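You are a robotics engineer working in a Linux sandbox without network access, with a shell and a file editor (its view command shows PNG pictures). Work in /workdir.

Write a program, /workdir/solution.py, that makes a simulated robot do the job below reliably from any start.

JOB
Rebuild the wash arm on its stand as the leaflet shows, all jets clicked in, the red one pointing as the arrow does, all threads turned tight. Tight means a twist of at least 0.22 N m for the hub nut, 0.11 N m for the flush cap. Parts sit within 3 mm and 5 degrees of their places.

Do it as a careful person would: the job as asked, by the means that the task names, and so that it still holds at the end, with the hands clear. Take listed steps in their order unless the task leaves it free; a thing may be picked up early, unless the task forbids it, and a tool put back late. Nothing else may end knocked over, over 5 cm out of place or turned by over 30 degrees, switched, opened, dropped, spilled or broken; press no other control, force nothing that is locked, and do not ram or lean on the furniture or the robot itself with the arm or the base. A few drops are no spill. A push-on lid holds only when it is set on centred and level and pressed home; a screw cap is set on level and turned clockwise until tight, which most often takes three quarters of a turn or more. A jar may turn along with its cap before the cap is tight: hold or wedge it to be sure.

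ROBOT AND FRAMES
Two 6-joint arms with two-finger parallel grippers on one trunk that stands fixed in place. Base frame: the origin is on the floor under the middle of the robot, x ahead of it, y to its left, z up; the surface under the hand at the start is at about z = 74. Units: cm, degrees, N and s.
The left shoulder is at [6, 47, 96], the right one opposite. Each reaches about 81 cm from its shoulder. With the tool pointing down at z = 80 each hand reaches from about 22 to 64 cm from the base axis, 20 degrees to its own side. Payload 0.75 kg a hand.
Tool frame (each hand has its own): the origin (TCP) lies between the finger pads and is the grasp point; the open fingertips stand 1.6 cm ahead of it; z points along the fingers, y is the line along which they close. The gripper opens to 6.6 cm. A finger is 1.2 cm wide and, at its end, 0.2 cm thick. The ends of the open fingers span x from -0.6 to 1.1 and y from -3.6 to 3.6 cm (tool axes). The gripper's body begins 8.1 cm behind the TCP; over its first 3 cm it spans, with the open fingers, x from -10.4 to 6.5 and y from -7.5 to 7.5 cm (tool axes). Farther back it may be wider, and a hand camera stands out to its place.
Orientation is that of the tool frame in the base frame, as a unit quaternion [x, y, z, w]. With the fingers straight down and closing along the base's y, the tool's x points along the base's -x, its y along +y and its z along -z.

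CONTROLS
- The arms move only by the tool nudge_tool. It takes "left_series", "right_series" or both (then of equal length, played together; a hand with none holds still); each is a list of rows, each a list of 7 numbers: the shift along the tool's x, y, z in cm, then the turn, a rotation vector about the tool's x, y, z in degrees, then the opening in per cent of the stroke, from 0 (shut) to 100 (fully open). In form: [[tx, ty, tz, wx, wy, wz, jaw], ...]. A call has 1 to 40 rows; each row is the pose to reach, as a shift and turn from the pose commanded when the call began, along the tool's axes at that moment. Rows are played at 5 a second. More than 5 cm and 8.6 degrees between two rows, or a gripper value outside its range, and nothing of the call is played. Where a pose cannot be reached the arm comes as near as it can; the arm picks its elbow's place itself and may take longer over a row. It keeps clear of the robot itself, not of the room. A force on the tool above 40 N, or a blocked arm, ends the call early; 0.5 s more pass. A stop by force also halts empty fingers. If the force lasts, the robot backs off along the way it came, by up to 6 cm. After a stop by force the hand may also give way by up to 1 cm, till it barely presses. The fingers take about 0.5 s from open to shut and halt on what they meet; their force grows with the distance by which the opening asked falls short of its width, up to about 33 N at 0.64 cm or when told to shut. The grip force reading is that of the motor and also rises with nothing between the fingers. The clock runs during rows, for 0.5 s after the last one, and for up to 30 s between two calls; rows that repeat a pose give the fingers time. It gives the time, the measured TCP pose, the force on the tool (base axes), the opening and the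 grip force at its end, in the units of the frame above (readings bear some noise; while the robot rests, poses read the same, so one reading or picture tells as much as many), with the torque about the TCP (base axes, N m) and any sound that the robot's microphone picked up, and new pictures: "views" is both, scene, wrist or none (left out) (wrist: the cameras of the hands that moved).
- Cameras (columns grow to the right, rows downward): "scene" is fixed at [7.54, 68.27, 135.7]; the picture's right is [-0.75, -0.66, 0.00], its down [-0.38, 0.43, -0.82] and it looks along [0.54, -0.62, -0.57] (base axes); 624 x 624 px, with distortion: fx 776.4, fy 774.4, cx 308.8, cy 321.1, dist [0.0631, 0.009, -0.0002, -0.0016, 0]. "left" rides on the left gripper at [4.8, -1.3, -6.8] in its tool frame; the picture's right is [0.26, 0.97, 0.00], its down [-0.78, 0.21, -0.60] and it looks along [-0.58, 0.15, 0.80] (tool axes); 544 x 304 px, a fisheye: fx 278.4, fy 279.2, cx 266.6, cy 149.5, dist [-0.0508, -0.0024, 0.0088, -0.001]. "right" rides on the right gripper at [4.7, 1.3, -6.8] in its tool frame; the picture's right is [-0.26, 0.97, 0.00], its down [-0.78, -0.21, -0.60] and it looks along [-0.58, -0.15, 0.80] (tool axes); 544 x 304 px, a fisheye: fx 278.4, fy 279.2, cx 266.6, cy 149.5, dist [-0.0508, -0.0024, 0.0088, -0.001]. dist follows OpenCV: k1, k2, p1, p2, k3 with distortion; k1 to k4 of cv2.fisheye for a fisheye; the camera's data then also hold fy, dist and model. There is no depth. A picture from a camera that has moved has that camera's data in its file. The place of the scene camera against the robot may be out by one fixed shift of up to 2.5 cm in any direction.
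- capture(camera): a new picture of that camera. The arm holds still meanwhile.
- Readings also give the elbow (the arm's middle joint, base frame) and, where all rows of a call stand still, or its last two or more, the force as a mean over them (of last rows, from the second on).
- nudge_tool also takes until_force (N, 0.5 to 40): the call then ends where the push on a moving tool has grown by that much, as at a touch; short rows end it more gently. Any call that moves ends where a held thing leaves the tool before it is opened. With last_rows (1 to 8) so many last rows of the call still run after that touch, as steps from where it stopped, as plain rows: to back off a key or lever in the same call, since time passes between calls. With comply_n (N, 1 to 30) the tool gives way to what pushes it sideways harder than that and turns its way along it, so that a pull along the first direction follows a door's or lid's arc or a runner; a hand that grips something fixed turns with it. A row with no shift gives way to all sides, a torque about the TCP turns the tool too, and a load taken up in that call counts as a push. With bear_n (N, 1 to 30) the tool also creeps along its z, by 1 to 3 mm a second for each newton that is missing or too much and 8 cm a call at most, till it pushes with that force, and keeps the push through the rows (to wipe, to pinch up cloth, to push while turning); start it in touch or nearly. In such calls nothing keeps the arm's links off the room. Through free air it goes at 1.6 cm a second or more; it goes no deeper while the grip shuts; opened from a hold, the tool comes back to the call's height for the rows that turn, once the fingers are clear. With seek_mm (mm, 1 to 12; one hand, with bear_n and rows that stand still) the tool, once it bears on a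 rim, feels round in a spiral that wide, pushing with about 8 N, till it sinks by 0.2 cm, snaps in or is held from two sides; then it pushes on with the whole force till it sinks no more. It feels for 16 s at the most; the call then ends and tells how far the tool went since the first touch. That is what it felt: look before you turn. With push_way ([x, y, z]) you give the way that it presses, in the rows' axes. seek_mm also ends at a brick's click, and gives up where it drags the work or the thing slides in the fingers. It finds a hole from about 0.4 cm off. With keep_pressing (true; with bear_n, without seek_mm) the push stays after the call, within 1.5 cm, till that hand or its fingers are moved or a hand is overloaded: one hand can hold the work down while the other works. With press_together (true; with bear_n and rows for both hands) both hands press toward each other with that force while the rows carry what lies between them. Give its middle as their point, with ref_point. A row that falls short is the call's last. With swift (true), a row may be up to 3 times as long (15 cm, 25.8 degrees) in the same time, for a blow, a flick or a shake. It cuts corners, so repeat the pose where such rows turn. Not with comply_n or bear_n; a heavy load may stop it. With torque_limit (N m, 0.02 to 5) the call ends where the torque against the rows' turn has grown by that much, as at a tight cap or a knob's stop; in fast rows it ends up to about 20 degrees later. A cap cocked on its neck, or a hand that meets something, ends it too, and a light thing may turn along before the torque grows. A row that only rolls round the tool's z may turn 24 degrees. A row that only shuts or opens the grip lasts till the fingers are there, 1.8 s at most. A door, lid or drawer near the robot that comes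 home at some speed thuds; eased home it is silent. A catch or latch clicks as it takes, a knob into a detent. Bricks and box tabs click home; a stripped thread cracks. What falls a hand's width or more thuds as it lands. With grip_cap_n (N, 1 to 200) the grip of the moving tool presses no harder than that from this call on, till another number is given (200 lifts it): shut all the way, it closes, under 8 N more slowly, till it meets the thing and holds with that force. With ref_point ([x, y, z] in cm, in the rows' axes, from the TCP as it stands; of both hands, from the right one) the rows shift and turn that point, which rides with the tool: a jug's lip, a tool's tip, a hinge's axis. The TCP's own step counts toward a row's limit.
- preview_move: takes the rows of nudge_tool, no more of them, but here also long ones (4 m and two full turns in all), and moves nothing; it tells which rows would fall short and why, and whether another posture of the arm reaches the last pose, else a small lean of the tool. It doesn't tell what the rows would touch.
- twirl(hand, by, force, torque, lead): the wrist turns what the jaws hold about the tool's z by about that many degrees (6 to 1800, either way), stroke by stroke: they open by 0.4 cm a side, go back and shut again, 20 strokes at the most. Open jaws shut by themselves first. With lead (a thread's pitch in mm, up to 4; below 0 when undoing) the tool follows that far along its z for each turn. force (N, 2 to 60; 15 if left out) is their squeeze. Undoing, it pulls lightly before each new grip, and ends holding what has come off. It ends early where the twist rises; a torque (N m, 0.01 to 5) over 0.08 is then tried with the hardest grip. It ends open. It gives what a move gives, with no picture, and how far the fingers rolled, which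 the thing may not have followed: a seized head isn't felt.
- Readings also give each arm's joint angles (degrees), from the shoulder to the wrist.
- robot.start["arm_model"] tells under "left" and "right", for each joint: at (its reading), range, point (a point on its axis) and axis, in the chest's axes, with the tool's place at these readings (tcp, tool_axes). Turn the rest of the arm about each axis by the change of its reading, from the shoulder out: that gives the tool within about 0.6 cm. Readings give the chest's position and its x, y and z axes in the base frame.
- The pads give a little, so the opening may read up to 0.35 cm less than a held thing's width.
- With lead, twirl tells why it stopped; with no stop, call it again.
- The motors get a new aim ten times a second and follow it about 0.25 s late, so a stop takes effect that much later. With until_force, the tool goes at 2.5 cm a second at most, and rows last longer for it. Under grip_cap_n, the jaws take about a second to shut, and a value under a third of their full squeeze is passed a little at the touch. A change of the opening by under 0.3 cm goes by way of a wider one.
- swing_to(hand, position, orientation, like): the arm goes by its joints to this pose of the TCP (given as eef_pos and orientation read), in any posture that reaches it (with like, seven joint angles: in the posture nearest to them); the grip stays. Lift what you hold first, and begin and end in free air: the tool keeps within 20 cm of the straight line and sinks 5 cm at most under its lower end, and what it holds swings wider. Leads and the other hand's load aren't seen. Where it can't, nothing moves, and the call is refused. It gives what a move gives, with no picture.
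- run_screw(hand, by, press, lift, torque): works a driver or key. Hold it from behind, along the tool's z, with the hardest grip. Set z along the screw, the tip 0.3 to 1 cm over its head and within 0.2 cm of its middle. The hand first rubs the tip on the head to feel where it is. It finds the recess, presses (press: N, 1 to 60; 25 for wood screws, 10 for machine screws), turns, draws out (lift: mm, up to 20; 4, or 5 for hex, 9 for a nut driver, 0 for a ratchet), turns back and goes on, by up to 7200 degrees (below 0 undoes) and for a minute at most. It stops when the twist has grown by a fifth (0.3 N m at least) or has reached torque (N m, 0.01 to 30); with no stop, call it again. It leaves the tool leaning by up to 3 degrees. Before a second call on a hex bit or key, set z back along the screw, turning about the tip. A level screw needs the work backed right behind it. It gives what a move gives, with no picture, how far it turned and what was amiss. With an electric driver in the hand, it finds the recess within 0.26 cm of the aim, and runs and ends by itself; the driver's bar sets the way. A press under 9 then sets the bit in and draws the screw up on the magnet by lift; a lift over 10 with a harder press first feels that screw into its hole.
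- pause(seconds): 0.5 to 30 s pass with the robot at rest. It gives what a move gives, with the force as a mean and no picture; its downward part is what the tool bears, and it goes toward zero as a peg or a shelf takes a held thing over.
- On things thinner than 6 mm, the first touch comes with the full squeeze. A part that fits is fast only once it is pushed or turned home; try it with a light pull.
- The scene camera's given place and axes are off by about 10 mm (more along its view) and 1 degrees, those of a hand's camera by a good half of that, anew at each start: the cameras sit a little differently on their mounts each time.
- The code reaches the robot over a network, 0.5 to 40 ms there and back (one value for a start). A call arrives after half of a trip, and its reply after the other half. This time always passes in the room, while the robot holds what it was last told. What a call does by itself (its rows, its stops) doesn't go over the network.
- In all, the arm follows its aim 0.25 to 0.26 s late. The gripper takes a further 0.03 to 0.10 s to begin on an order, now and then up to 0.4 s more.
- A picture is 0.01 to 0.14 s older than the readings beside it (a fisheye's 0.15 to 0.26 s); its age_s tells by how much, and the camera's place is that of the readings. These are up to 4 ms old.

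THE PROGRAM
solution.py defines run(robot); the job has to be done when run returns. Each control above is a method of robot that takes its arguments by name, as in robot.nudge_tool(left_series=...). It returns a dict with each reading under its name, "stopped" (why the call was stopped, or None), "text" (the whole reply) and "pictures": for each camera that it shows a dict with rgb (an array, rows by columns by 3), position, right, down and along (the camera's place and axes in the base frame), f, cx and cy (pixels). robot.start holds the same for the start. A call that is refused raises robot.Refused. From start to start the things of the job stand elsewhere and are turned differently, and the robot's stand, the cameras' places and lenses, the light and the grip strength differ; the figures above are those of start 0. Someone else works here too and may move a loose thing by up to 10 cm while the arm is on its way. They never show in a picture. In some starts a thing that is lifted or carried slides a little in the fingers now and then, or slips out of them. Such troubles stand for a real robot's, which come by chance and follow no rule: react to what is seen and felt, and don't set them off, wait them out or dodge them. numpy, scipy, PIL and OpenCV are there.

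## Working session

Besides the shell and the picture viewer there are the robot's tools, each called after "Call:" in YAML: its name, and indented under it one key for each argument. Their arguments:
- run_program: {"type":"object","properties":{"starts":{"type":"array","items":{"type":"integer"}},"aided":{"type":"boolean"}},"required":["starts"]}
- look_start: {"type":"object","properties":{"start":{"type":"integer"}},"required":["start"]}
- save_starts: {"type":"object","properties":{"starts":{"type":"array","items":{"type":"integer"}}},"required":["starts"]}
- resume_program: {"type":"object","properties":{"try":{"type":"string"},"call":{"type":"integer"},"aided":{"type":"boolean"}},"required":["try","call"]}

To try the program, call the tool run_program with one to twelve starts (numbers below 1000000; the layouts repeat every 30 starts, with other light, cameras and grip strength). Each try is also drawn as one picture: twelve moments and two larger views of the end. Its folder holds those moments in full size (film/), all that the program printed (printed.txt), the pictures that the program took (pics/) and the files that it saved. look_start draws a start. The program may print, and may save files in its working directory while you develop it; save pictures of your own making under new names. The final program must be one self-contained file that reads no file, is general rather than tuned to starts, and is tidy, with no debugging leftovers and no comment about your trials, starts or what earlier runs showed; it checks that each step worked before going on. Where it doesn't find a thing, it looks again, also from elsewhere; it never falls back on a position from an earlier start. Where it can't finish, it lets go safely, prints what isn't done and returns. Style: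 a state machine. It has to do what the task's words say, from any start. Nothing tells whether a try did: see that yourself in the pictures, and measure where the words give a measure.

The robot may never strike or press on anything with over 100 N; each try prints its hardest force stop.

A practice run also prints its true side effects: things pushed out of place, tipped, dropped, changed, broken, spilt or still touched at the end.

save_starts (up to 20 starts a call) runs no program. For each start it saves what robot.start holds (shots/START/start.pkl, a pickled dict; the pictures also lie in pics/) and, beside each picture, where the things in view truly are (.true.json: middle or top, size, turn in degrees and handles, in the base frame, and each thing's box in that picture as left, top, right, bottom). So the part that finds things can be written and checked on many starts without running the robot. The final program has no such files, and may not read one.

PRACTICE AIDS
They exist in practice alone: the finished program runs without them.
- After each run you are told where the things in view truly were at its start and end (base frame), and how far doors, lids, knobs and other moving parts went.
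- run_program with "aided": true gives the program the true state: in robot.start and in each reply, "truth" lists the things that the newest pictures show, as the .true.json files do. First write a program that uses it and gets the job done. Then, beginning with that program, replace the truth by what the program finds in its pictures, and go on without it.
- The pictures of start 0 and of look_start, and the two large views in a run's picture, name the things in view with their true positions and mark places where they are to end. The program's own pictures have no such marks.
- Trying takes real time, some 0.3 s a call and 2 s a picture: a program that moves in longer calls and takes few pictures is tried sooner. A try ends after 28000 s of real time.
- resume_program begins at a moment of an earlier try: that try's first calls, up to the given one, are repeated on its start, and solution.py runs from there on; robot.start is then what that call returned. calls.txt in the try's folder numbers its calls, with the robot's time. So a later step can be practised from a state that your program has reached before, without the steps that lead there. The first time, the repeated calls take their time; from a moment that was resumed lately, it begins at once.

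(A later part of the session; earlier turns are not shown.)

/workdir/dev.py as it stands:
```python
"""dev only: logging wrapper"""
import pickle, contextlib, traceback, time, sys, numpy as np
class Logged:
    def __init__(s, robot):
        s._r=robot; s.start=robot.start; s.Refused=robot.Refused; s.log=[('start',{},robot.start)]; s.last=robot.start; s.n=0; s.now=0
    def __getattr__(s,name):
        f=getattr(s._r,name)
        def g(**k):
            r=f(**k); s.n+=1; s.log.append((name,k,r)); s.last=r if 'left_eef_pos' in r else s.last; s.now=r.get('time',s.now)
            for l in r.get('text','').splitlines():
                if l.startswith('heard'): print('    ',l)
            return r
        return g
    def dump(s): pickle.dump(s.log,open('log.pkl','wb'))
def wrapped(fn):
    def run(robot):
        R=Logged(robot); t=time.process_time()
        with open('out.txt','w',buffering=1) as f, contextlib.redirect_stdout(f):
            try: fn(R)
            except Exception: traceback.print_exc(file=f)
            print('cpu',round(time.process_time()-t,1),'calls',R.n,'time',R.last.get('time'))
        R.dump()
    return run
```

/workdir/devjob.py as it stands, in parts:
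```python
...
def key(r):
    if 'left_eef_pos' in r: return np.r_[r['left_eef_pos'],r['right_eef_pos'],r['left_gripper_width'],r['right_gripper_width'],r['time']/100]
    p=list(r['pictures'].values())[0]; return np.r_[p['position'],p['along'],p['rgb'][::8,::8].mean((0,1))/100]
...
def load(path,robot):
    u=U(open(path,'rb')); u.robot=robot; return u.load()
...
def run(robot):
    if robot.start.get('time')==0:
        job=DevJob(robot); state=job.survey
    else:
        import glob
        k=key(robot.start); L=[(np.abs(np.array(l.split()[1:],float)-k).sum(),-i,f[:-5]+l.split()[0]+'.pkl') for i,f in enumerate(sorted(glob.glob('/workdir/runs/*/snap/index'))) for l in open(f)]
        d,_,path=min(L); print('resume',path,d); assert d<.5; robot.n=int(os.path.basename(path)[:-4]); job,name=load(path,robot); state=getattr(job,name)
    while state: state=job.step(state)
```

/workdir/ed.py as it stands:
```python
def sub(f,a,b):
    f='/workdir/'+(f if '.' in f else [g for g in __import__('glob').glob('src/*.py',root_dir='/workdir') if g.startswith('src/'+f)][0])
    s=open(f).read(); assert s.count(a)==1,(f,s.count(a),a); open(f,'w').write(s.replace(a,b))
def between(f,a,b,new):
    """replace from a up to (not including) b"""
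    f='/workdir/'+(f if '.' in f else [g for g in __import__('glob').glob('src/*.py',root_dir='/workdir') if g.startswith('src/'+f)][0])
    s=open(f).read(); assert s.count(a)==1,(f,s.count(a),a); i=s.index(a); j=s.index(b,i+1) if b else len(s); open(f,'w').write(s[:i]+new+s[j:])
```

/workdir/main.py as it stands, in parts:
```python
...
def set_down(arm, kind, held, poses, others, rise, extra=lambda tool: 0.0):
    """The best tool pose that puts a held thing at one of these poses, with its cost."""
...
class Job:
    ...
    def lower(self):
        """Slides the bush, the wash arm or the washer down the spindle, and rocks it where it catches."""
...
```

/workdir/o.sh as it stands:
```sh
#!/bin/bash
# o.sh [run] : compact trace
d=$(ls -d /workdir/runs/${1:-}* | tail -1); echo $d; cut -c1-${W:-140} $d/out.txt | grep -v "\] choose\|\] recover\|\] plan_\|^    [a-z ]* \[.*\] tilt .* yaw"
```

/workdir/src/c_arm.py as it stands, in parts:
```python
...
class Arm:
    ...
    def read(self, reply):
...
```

```bash
cd /workdir; python3 - <<'E'
import pickle,numpy as np
np.set_printoptions(precision=2,suppress=True,linewidth=200)
import devjob as D
L=pickle.load(open('runs/024_start36/log.pkl','rb')); print(list(L[0][2].keys())); print(D.key(L[0][2]))
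print([l for l in open('runs/023_start36/snap/index') if l.startswith('397')])
E
tail -5 runs/024_start36/calls.txt | cut -c1-200
```

```text
['stopped', 'text', 'time', 'left_eef_pos', 'left_orientation', 'left_wrist_force', 'left_wrist_torque', 'left_gripper_width', 'left_gripper_force', 'left_joint angles', 'left_elbow', 'right_eef_pos', 'right_orientation', 'right_wrist_force', 'right_wrist_torque', 'right_gripper_width', 'right_gripper_force', 'right_joint angles', 'right_elbow', 'chest position', 'chest axes', 'taken', 'pictures', 'arm_model']
[28.23 50.25 97.26 30.58 -4.41 88.68  6.58  4.25  7.78]
['397 28.23 50.23 97.29 30.66 -2.95 89.82 6.61 4.3 7.888999999999999\n']
393 772.8 s nudge_tool
394 774.1 s nudge_tool
395 776.5 s nudge_tool
396 777.5 s pause
397 777.5 s capture
```

```bash
cd /workdir; python3 - <<'E'
from ed import *
sub('devjob.py',"assert d<.5;","assert d<6;")
sub('devjob.py',"state=getattr(job,name)\n    while","""state=getattr(job,name)
        for a in job.arms: c=a.command-a.q; a.read(robot.start); a.command=a.q+c
    while""")
E
```

```text
(no output)
```

Call:
resume_program:
  try: "023_start36"
  call: 397

```text
start 36: the program ran to its end; ended at 1463 s after 391 calls; force stops 0; side effects: none; picture: runs/025_start36/film.png
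truly, at the start (base frame, cm): service stand middle [41.7, 1.8, 78.7], turned -68.0 degrees; bearing bush middle [59.8, 1.2, 75.5], turned 66.0 degrees; wash arm middle [57.3, 30.5, 77.1], turned 4.0 degrees; thrust washer middle [54.5, 16.4, 74.4], turned -32.0 degrees; hub nut middle [60.3, 15.1, 75.0], turned 169.0 degrees; flush cap middle [58.6, -16.9, 75.1], turned 116.0 degrees; flush cap middle [59.2, -24.6, 75.9], turned 24.0 degrees; spray jet middle [59.6, -9.6, 75.4], turned -51.0 degrees; spray jet middle [35.4, -25.0, 75.4], turned 13.0 degrees; spray jet middle [41.3, -17.8, 75.4], turned -81.0 degrees; spray jet middle [57.8, -43.2, 75.4], turned 117.0 degrees; spray jet middle [64.8, 5.3, 75.4], turned 16.0 degrees; drive jet middle [36.3, -14.9, 75.4], turned -128.0 degrees; jet board middle [52.0, -31.0, 74.9], turned -90.0 degrees; arm board middle [56.7, 33.6, 74.7], turned -92.0 degrees
truly, at the end (base frame, cm): service stand middle [30.5, -3.6, 78.7], turned -67.0 degrees; wash arm middle [30.5, -3.7, 80.0], turned -67.0 degrees; thrust washer middle [30.5, -3.7, 81.5], turned -70.0 degrees; hub nut middle [30.5, -3.6, 83.0], turned 141.0 degrees; flush cap middle [24.9, 9.4, 81.3], turned 131.0 degrees; flush cap middle [36.1, -16.9, 81.3], turned -7.0 degrees; spray jet middle [33.4, -10.6, 80.7], turned 28.0 degrees; spray jet middle [28.7, 0.4, 80.7], turned 43.0 degrees; spray jet middle [32.2, -7.9, 80.7], turned 174.0 degrees; spray jet middle [26.4, 5.9, 80.7], turned -86.0 degrees; drive jet middle [34.2, -13.6, 80.6], turned -67.0 degrees; jet board middle [52.0, -31.0, 74.9], turned -90.0 degrees; arm board middle [56.7, 33.6, 74.7], turned -92.0 degrees
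```

```bash
cd /workdir; W=150 ./o.sh | head -230
```

```text
/workdir/runs/025_start36
resume /workdir/runs/023_start36/snap/397.pkl 2.8939999999999984
    plan right flush cap [ 58.57 -16.88  75.02] tilt 0 lean 10 cost 5.2 open 4.3 q [ 28.  60.  50.   6.  62. 146.] put_down True cpu 3.8
[397 t=0] pick flush cap -14.3 r 01:09:11
    #400 part 0.64/0.75 d [-0.02 -0.01  0.09] tilt 0.4
    land n2 miss [-0.05 -0.05  0.  ]
    #405 part 0.64/0.73 d [0.02 0.01 0.07] tilt 0.3
    sink miss [-0.07 -0.08 -0.18]
    grip 0.00 -> 2.59 [ 58.33 -17.27  76.32] 
    #410 held 0.61 [0.14 0.01 2.26] d [0.09 0.01 0.05] [0.2 0.  0. ]
[410 t=797.9] put_down flush cap -14.3 r 01:09:25
    #413 held 0.59 [0.14 0.01 2.27] d [-0.01  0.    0.01] [ 0.1 -0.1  0. ]
    land n2 miss [-0.04  0.02 -0.17]
    sink miss [-0.06  0.01 -0.3 ]
    grip 3.62 -> 3.59 [38.99 -0.35 76.21] 
    plan left flush cap [38.5   0.   75.03] tilt 0 lean 0 cost 6.2 open 4.3 q [-55.  58.  52.   0.  70. 155.] insert  cpu 1.2
[419 t=814.7] pick flush cap -14.3 r 01:09:38
    #424 part 0.71/0.79 d [ 0.1   0.05 -0.04] tilt 0.2
    land n2 miss [ 0.11 -0.01  0.13]
    #429 part 0.69/0.78 d [-0.01  0.03 -0.  ] tilt 0.1
    sink miss [-0.01  0.04 -0.1 ]
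    grip 0.00 -> 2.58 [38.29  0.24 76.59] 
    #434 held 0.59 [0.4  0.02 2.55] d [ 0.07  0.02 -0.09] [-1.1 -1.6 -0. ]
[434 t=846.3] insert flush cap -14.3 l 01:09:57
    #438 held 0.66 [0.41 0.03 2.59] d [0.01 0.01 0.04] [0.5 2.2 0. ]
    #438 stand 0.58 d [-0.28 -0.12  0.  ] z 74.09 dyaw 1.0 tilt 0.1
    land n4 miss [ 0.06  0.08 -0.12]
    #445 held 0.64 [0.41 0.02 2.59] d [ 0.01 -0.01 -0.01] [ 0.3 -0.  -0. ]
    #445 stand 0.58 d [-0.05  0.05 -0.14] z 73.94 dyaw -0.2 tilt 0.0
    land n4 miss [-0.02  0.07  0.12]
    #451 held 0.65 [0.4  0.03 2.6 ] d [-0.01  0.01  0.01] [-0.3 -0.3  0. ]
    #451 stand 0.51 d [ 0.   -0.02  0.02] z 73.96 dyaw 0.1 tilt 0.0
    sink miss [-0.01  0.03  0.11]
[452 t=878.5] screw flush cap -14.3 l 01:10:26
    play {'torque_limit': 0.12} None q6 150 Tz 0.04 w 2.57 [24.42  9.82 82.82]
    grip 4.02 -> 4.08 [24.42  9.8  82.85] 
    grip 0.00 -> 2.48 [24.78  9.94 82.66] 
    play {'torque_limit': 0.12} None q6 149 Tz 0.07 w 2.48 [24.38  9.83 82.46]
    grip 4.02 -> 3.98 [24.38  9.83 82.49] 
    grip 0.00 -> 2.58 [24.76  9.88 82.63] 
    play {'torque_limit': 0.12} stopped in row 20 (left hand): the torque grew by the amount asked; the commanded pose is now the measured one q6 -12 
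    step q6 -11.5 Tz 0.23 w 2.50
    step q6 -10.4 Tz 0.58 w 2.50
    grip 3.62 -> 3.58 [24.91  9.45 82.48] 
[471 t=938.5] check flush cap -14.3 l 01:11:43
    #474 stand 0.72 d [ 0.16 -0.01 -0.04] z 73.96 dyaw -0.9 tilt 0.1
    offsets flush cap -14.32 [0.01 0.06 0.08 0.   0.71]
    plan right flush cap [ 59.26 -24.54  75.68] tilt 0 lean 0 cost 2.7 open 4.3 q [ 23.  60.  48.   0.  72. 156.] insert  cpu 0.6
[474 t=941.9] pick flush cap 14.3 l 01:11:46
    #478 part 0.62/0.70 d [-0.12 -0.03  0.15] tilt 0.6
    land n3 miss [-0.2   0.02 -0.2 ]
    #484 part 0.67/0.74 d [0.03 0.04 0.09] tilt 0.6
    sink miss [0.12 0.11 0.25]
    land n1 miss [ 0.04 -0.03 -0.2 ]
    #489 part 0.65/0.73 d [0.01 0.   0.04] tilt 0.5
    sink miss [ 0.08 -0.02  0.02]
    grip 0.00 -> 2.59 [ 58.85 -24.75  77.03] 
    #494 held 0.65 [0.47 0.03 2.13] d [0.09 0.03 0.04] [-0.5 -0.3  0. ]
[494 t=974.4] insert flush cap 14.3 r 01:12:06
    #498 held 0.65 [0.46 0.03 2.15] d [-0.01  0.    0.01] [-0.  -0.1  0. ]
    #498 stand 0.76 d [-0.03 -0.04  0.12] z 74.04 dyaw -0.0 tilt 0.2
    land n4 miss [ 0.02 -0.06 -0.01]
    #505 held 0.63 [0.46 0.03 2.14] d [ 0. -0. -0.] [ 0. -0. -0.]
    #505 stand 0.73 d [-0.    0.   -0.02] z 74.01 dyaw -0.0 tilt 0.1
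    sink miss [ 0.03 -0.05 -0.  ]
[506 t=998.8] screw flush cap 14.3 r 01:12:26
    play {'torque_limit': 0.12} None q6 149 Tz 0.05 w 2.59 [ 35.92 -17.07  82.36]
    grip 4.02 -> 4.10 [ 35.85 -17.09  82.39] 
    grip 0.00 -> 2.52 [ 35.6  -16.79  82.67] 
    play {'torque_limit': 0.12} None q6 149 Tz 0.08 w 2.50 [ 35.89 -17.06  82.47]
    grip 4.02 -> 3.99 [ 35.82 -17.07  82.49] 
    grip 0.00 -> 2.57 [ 35.59 -16.8   82.46] 
    play {'torque_limit': 0.12} stopped in row 19 (right hand): the torque grew by the amount asked; the commanded pose is now the measured one q6 -18
    step q6 -18.0 Tz 0.22 w 2.49
    step q6 -16.4 Tz 0.48 w 2.51
    grip 3.62 -> 3.63 [ 36.   -16.48  82.31] 
[525 t=1060.1] check flush cap 14.3 r 01:13:49
    #528 stand 0.72 d [-0.06 -0.07  0.02] z 74.02 dyaw -0.1 tilt 0.0
    offsets flush cap 14.32 [0.03 0.05 0.63 0.12 0.71]
    plan left spray jet [64.69  5.45 75.38] tilt 0 lean -45 cost 29.2 open 3.2 q [-33.  66.  48. -18.  23.  24.] put_down True cpu 1.0
[528 t=1063.4] pick spray jet -10.5 r 01:13:53
    #532 part 0.47/0.60 d [0.08 0.05 0.02] tilt 0.0
    land n1 miss [ 0.03  0.11 -0.11]
    #536 part 0.66/0.70 d [-0.17  0.1   0.05] tilt 0.2
    land n2 miss [0.09 0.05 0.01]
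    #540 part 0.66/0.70 d [-0.02 -0.01  0.02] tilt 0.2
    sink miss [ 0.04 -0.06 -0.09]
    grip 0.00 -> 1.49 [64.13  6.07 76.83] 
    #545 held 0.59 [1.46 0.02 2.37] d [-0.02  0.02 -0.02] [-0.4  0.1  0.4]
[545 t=1088.9] put_down spray jet -10.5 l 01:14:10
    #548 held 0.56 [1.45 0.03 2.35] d [-0.01  0.01 -0.02] [-0.6 -2.2  0.6]
    land n1 miss [ 0.08 -0.01 -0.11]
    sink miss [-0.09  0.16 -0.31]
    grip 2.54 -> 2.54 [40.59 10.72 76.83] 
    plan left spray jet [40.   10.5  75.37] tilt 0 lean 0 cost 0.5 open 3.2 q [-47.  44.  79.   0.  56.  33.] insert  cpu 2.2
[553 t=1102.9] pick spray jet -10.5 l 01:14:23
    #556 part 0.57/0.63 d [ 0.05 -0.3   0.04] tilt 0.2
    land n1 miss [ 0.02  0.09 -0.14]
    #560 part 0.55/0.62 d [-0.    0.03  0.04] tilt 0.7
    sink miss [ 0.05  0.07 -0.03]
    grip 0.00 -> 1.47 [40.13  9.79 76.76] 
    #565 held 0.61 [ 0.5  -0.    2.66] d [ 0.04 -0.   -0.03] [ 0.1  0.1 -0. ]
[565 t=1121.6] insert spray jet -10.5 l 01:14:37
    #568 held 0.63 [0.5  0.   2.68] d [0.   0.01 0.02] [-0.2  0.4  0. ]
    #568 stand 0.57 d [0.01 0.14 0.01] z 74.04 dyaw -0.3 tilt 0.2
    land n1 miss [-0.02  0.04 -0.02]
    #572 held 0.48 [0.47 0.02 2.67] d [-0.03  0.01 -0.01] [-0.3 -0.8  0. ]
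    #572 stand 0.52 d [-0.01  0.03 -0.02] z 74.03 dyaw 0.0 tilt 0.2
    land n4 miss [ 0.04 -0.04 -0.01]
    #578 held 0.49 [0.48 0.01 2.66] d [ 0.01 -0.01 -0.01] [ 0.1 -0.1 -0. ]
    #578 stand 0.50 d [-0.02  0.    0.03] z 74.06 dyaw 0.1 tilt 0.0
    sink miss [-0.04 -0.04  0.1 ]
[579 t=1139.5] click spray jet -10.5 l 01:14:57
     heard: snap
    press 5 [26.17  5.79 81.93] True
    press 3 [26.18  5.78 81.93] True
    grip 2.34 -> 2.39 [26.06  6.   81.61] snap
[582 t=1143.0] check spray jet -10.5 l 01:15:04
    #585 stand 0.64 d [-0.01 -0.01  0.04] z 74.04 dyaw 0.2 tilt 0.1
    offsets spray jet -10.5 [0.05 0.15 0.29 0.01 0.68]
    plan right spray jet [ 41.22 -17.81  75.37] tilt 0 lean 0 cost 1.1 open 3.2 q [  40.   37.   94.   -0.   49. -140.] insert  cpu 1.1
[585 t=1146.4] pick spray jet -7.5 l 01:15:09
    #590 part 0.67/0.59 d [0.03 0.02 0.06] tilt 0.2
    land n3 miss [-0.01 -0.02  0.07]
    #596 part 0.65/0.56 d [ 0.04 -0.05  0.08] tilt 1.0
    sink miss [-0.09 -0.06 -0.12]
    grip 0.00 -> 1.45 [ 41.   -17.79  76.93] 
    #601 held 0.66 [0.33 0.05 2.87] d [0.05 0.05 0.07] [-1.1  0.1 -0. ]
[601 t=1179.3] insert spray jet -7.5 r 01:15:29
    #604 held 0.54 [0.36 0.06 3.04] d [0.03 0.   0.17] [-0.2 -0.6 -0. ]
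    #604 stand 0.71 d [-0.04 -0.03  0.01] z 74.05 dyaw 0.3 tilt 0.3
    land n4 miss [-0.1  -0.   -0.25]
    #611 held 0.55 [0.36 0.05 3.16] d [-0.   -0.    0.12] [-0.8  1.2 -0. ]
    #611 stand 0.62 d [ 0.01 -0.01  0.01] z 74.06 dyaw 0.2 tilt 0.3
    land n4 miss [ 0.01 -0.11  0.11]
    #617 held 0.51 [0.31 0.04 3.28] d [-0.04 -0.01  0.12] [0.  0.8 0. ]
    #617 stand 0.61 d [ 0.01 -0.03 -0.  ] z 74.06 dyaw -0.1 tilt 0.1
    land n4 miss [-0.11 -0.13 -0.01]
    #623 held 0.50 [0.31 0.04 3.31] d [-0.   -0.    0.03] [-0.1  0.4  0. ]
    #623 stand 0.63 d [-0.   -0.02 -0.01] z 74.04 dyaw -0.1 tilt 0.1
    land n4 miss [0.04 0.06 0.  ]
    #629 held 0.59 [0.29 0.01 3.34] d [-0.02 -0.03  0.03] [0.6 0.3 0. ]
    #629 stand 0.62 d [-0.05  0.04 -0.02] z 74.03 dyaw 0.1 tilt 0.2
    sink miss [ 0.    0.05 -0.24]
[630 t=1219.9] click spray jet -7.5 r 01:16:12
    press 5 [27.2   3.05 82.66] False
     heard: snap
    press 8 [27.17  3.06 82.39] True
    press 3 [27.15  3.08 82.39] True
    grip 2.34 -> 2.38 [27.15  3.08 82.39] snap
[634 t=1225.4] check spray jet -7.5 r 01:16:21
    #637 stand 0.76 d [-0.01 -0.18  0.05] z 74.05 dyaw 0.2 tilt 0.2
    offsets spray jet -7.5 [0.1  0.18 1.32 0.14 0.73]
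    plan right spray jet [ 35.35 -25.04  75.37] tilt 0 lean 0 cost 0.5 open 3.2 q [ 37.  26. 116.  -0.  38.  -6.] insert  cpu 2.9
[637 t=1228.8] pick spray jet -4.5 r 01:16:26
    #640 part 0.65/0.64 d [-0.04 -0.06  0.04] tilt 0.1
    land n3 miss [-0.14 -0.05 -0.17]
    #646 part 0.61/0.66 d [-0.03 -0.01  0.06] tilt 0.6
    sink miss [-0.03  0.02 -0.04]
    grip 0.00 -> 1.46 [ 35.51 -24.92  76.74] 
    #651 held 0.64 [0.35 0.03 2.69] d [0.07 0.03 0.04] [-0.2 -0.1 -0. ]
[651 t=1253.1] insert spray jet -4.5 r 01:16:43
    #654 held 0.62 [0.36 0.04 2.63] d [ 0.01  0.01 -0.06] [ 0. -1.  0.]
    #654 stand 0.62 d [ 0.01 -0.07  0.  ] z 74.06 dyaw -0.2 tilt 0.1
    land n4 miss [ 0.04 -0.05 -0.14]
    #661 held 0.60 [0.34 0.01 2.62] d [-0.02 -0.02 -0.01] [ 0.5 -0.6  0. ]
    #661 stand 0.56 d [ 0.02  0.01 -0.09] z 73.97 dyaw 0.1 tilt 0.2
     heard: snap
    sink miss [0.1  0.04 0.02]
[662 t=1269.1] click spray jet -4.5 r 01:16:57
    press 5 [28.55  0.69 82.01] True
    press 3 [28.55  0.69 82.  ] True
    grip 2.34 -> 2.37 [28.53  0.71 82.01] snap
[665 t=1273.5] check spray jet -4.5 r 01:17:04
    #668 stand 0.69 d [-0.04  0.02  0.01] z 74.01 dyaw -0.1 tilt 0.1
    offsets spray jet -4.5 [ 0.11  0.3   0.16 -0.01  0.68]
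    plan right spray jet [ 57.87 -43.23  75.37] tilt 0 lean 0 cost 0.5 open 3.2 q [  5.  48.  73.   0.  60. -86.] insert  cpu 2.9
[668 t=1276.7] pick spray jet 4.5 r 01:17:10
    #671 part 0.60/0.60 d [0.04 0.03 0.09] tilt 0.4
    land n2 miss [-0.07  0.06 -0.07]
    #676 part 0.65/0.64 d [-0.04 -0.06  0.09] tilt 0.8
    sink miss [-0.06  0.03 -0.1 ]
    grip 0.00 -> 1.42 [ 57.91 -42.88  76.93] 
    #681 held 0.66 [0.4  0.02 2.76] d [0.02 0.02 0.  ] [-0.3  0.2  0. ]
[681 t=1297.8] insert spray jet 4.5 r 01:17:25
    #684 held 0.64 [0.45 0.03 2.77] d [0.05 0.01 0.01] [-0.2  0.3  0. ]
    #684 stand 0.63 d [ 0.04  0.02 -0.02] z 73.99 dyaw -0.1 tilt 0.0
    land n4 miss [-0.01 -0.05 -0.2 ]
    #691 held 0.65 [0.48 0.04 2.74] d [ 0.03  0.01 -0.03] [-0.1  0.   0. ]
    #691 stand 0.56 d [ 0.02 -0.08  0.02] z 74.01 dyaw -0.4 tilt 0.2
    land n4 miss [-0.02 -0.05 -0.05]
    #697 held 0.58 [0.45 0.03 2.73] d [-0.03 -0.02 -0.01] [ 0.4 -0.9 -0. ]
    #697 stand 0.54 d [-0.02  0.01 -0.04] z 73.97 dyaw 0.1 tilt 0.2
    sink miss [-0.03  0.08 -0.06]
[698 t=1322.7] click spray jet 4.5 r 01:17:50
     heard: snap
    press 5 [31.81 -7.73 82.06] True
    press 3 [31.83 -7.72 82.04] True
    grip 2.34 -> 2.37 [31.83 -7.71 82.04] snap
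[701 t=1326.8] check spray jet 4.5 r 01:17:56
    #704 stand 0.61 d [-0.03  0.07 -0.01] z 73.99 dyaw 0.5 tilt 0.1
    offsets spray jet 4.5 [ 0.12  0.23  0.37 -0.    0.72]
    plan right spray jet [59.52 -9.52 75.37] tilt 0 lean 20 cost 9.4 open 3.2 q [  37.   64.   43.   -9.   55. -154.] put_down True cpu 2.6
[704 t=1330.1] pick spray jet 7.5 r 01:18:01
    #707 part 0.69/0.58 d [-0.05 -0.04  0.05] tilt 0.4
    land n2 miss [-0.04 -0.05  0.19]
    #712 part 0.63/0.51 d [ 0.03 -0.01  0.15] tilt 1.4
    sink miss [ 0.13 -0.    0.19]
    grip 0.00 -> 1.50 [58.64 -9.77 76.39] 
    #717 held 0.63 [0.22 0.02 2.38] d [0.14 0.02 0.03] [-0.4  0.6 -0.1]
[717 t=1350.2] put_down spray jet 7.5 r 01:18:14
    #721 held 0.64 [0.23 0.03 2.37] d [ 0.    0.   -0.01] [ 0.  -0.2  0. ]
    land n2 miss [0.02 0.05 0.  ]
    sink miss [ 0.05  0.05 -0.4 ]
    grip 2.54 -> 2.56 [ 45.79 -16.02  76.34] 
    plan right spray jet [ 46.   -15.    75.37] tilt 0 lean 0 cost 0.5 open 3.2 q [38. 46. 76.  0. 58. 88.] insert  cpu 2.7
[727 t=1372.5] pick spray jet 7.5 r 01:18:33
    #730 part 0.49/0.60 d [-0.13 -0.13 -0.02] tilt 0.2
    land n3 miss [-0.11  0.04 -0.  ]
    #736 part 0.45/0.59 d [-0.02 -0.04  0.07] tilt 0.5
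    sink miss [0.2  0.01 0.02]
    grip 0.00 -> 1.48 [ 45.93 -15.45  76.73] 
    #741 held 0.57 [0.33 0.01 2.62] d [ 0.07  0.01 -0.06] [-0.1 -0.3 -0. ]
[741 t=1394.5] insert spray jet 7.5 r 01:18:49
    #744 held 0.62 [0.39 0.04 2.5 ] d [ 0.06  0.03 -0.12] [ 0.1 -1.2 -0. ]
    #744 stand 0.53 d [-0.02 -0.04 -0.03] z 73.96 dyaw -0.4 tilt 0.0
    land n4 miss [-0.04  0.01  0.04]
    #751 held 0.50 [0.43 0.05 2.44] d [ 0.03  0.02 -0.06] [-0.2 -0.1  0. ]
    #751 stand 0.52 d [-0.01  0.03  0.02] z 73.98 dyaw 0.3 tilt 0.2
    sink miss [ 0.09 -0.13 -0.08]
```

```bash
cd /workdir; W=150 ./o.sh | tail -42
```

```text
    #741 held 0.57 [0.33 0.01 2.62] d [ 0.07  0.01 -0.06] [-0.1 -0.3 -0. ]
[741 t=1394.5] insert spray jet 7.5 r 01:18:49
    #744 held 0.62 [0.39 0.04 2.5 ] d [ 0.06  0.03 -0.12] [ 0.1 -1.2 -0. ]
    #744 stand 0.53 d [-0.02 -0.04 -0.03] z 73.96 dyaw -0.4 tilt 0.0
    land n4 miss [-0.04  0.01  0.04]
    #751 held 0.50 [0.43 0.05 2.44] d [ 0.03  0.02 -0.06] [-0.2 -0.1  0. ]
    #751 stand 0.52 d [-0.01  0.03  0.02] z 73.98 dyaw 0.3 tilt 0.2
    sink miss [ 0.09 -0.13 -0.08]
[752 t=1409.5] click spray jet 7.5 r 01:19:04
     heard: snap
    press 5 [ 33.53 -10.8   81.81] True
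    press 3 [ 33.54 -10.8   81.8 ] True
    grip 2.34 -> 2.38 [ 33.54 -10.79  81.81] snap
[755 t=1413.9] check spray jet 7.5 r 01:19:10
    #758 stand 0.60 d [ 0.04 -0.   -0.01] z 73.99 dyaw -0.2 tilt 0.1
    offsets spray jet 7.5 [ 0.12  0.27  1.28 -0.08  0.51]
    plan right drive jet [ 28.   -22.5   75.34] tilt 0 lean 0 cost 2.0 open 3.2 q [ 48.  22. 125.   0.  34. -42.] insert  cpu 1.1
[758 t=1417.0] pick drive jet 10.5 r 01:19:13
    #761 part 0.74/0.78 d [-0.08 -0.3   0.03] tilt 0.2
    land n3 miss [-0.07 -0.05 -0.12]
    #767 part 0.70/0.74 d [-0.   -0.04  0.04] tilt 0.7
    sink miss [ 0.   -0.11 -0.11]
    grip 0.00 -> 1.46 [ 27.88 -22.41  76.84] 
    #772 held 0.61 [0.49 0.   2.85] d [0.05 0.   0.07] [0.1 0.7 0.4]
[772 t=1439.3] insert drive jet 10.5 r 01:19:27
    #775 held 0.60 [0.48 0.   2.86] d [-0.01 -0.    0.02] [ 0.1 -0.  -0.1]
    #775 stand 0.64 d [ 0.02 -0.02 -0.01] z 73.98 dyaw 0.3 tilt 0.3
    land n2 miss [-0.02 -0.02  0.06]
    #780 held 0.55 [ 0.49 -0.    2.85] d [ 0.01 -0.   -0.01] [-0.1  0.  -0.2]
    #780 stand 0.54 d [ 0.01 -0.   -0.03] z 73.95 dyaw 0.1 tilt 0.1
    sink miss [ 0.09 -0.08 -0.07]
[781 t=1452.1] click drive jet 10.5 r 01:19:38
     heard: snap
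    press 5 [ 34.75 -13.28  82.09] True
    press 3 [ 34.75 -13.29  82.08] True
    grip 2.34 -> 2.37 [ 34.75 -13.28  82.09] snap
[784 t=1456.1] check drive jet 10.5 r 01:19:43
    #787 stand 0.65 d [-0.01  0.   -0.02] z 73.98 dyaw -0.1 tilt 0.3
    offsets drive jet 10.5 [0.1  0.2  0.69 0.09 0.69]
[787 t=1459.3] review drive jet 10.5 r 01:19:45
[787 t=1459.3] finish drive jet 10.5 r 01:19:45
cpu 37.4 calls 788 time 1463.3
```

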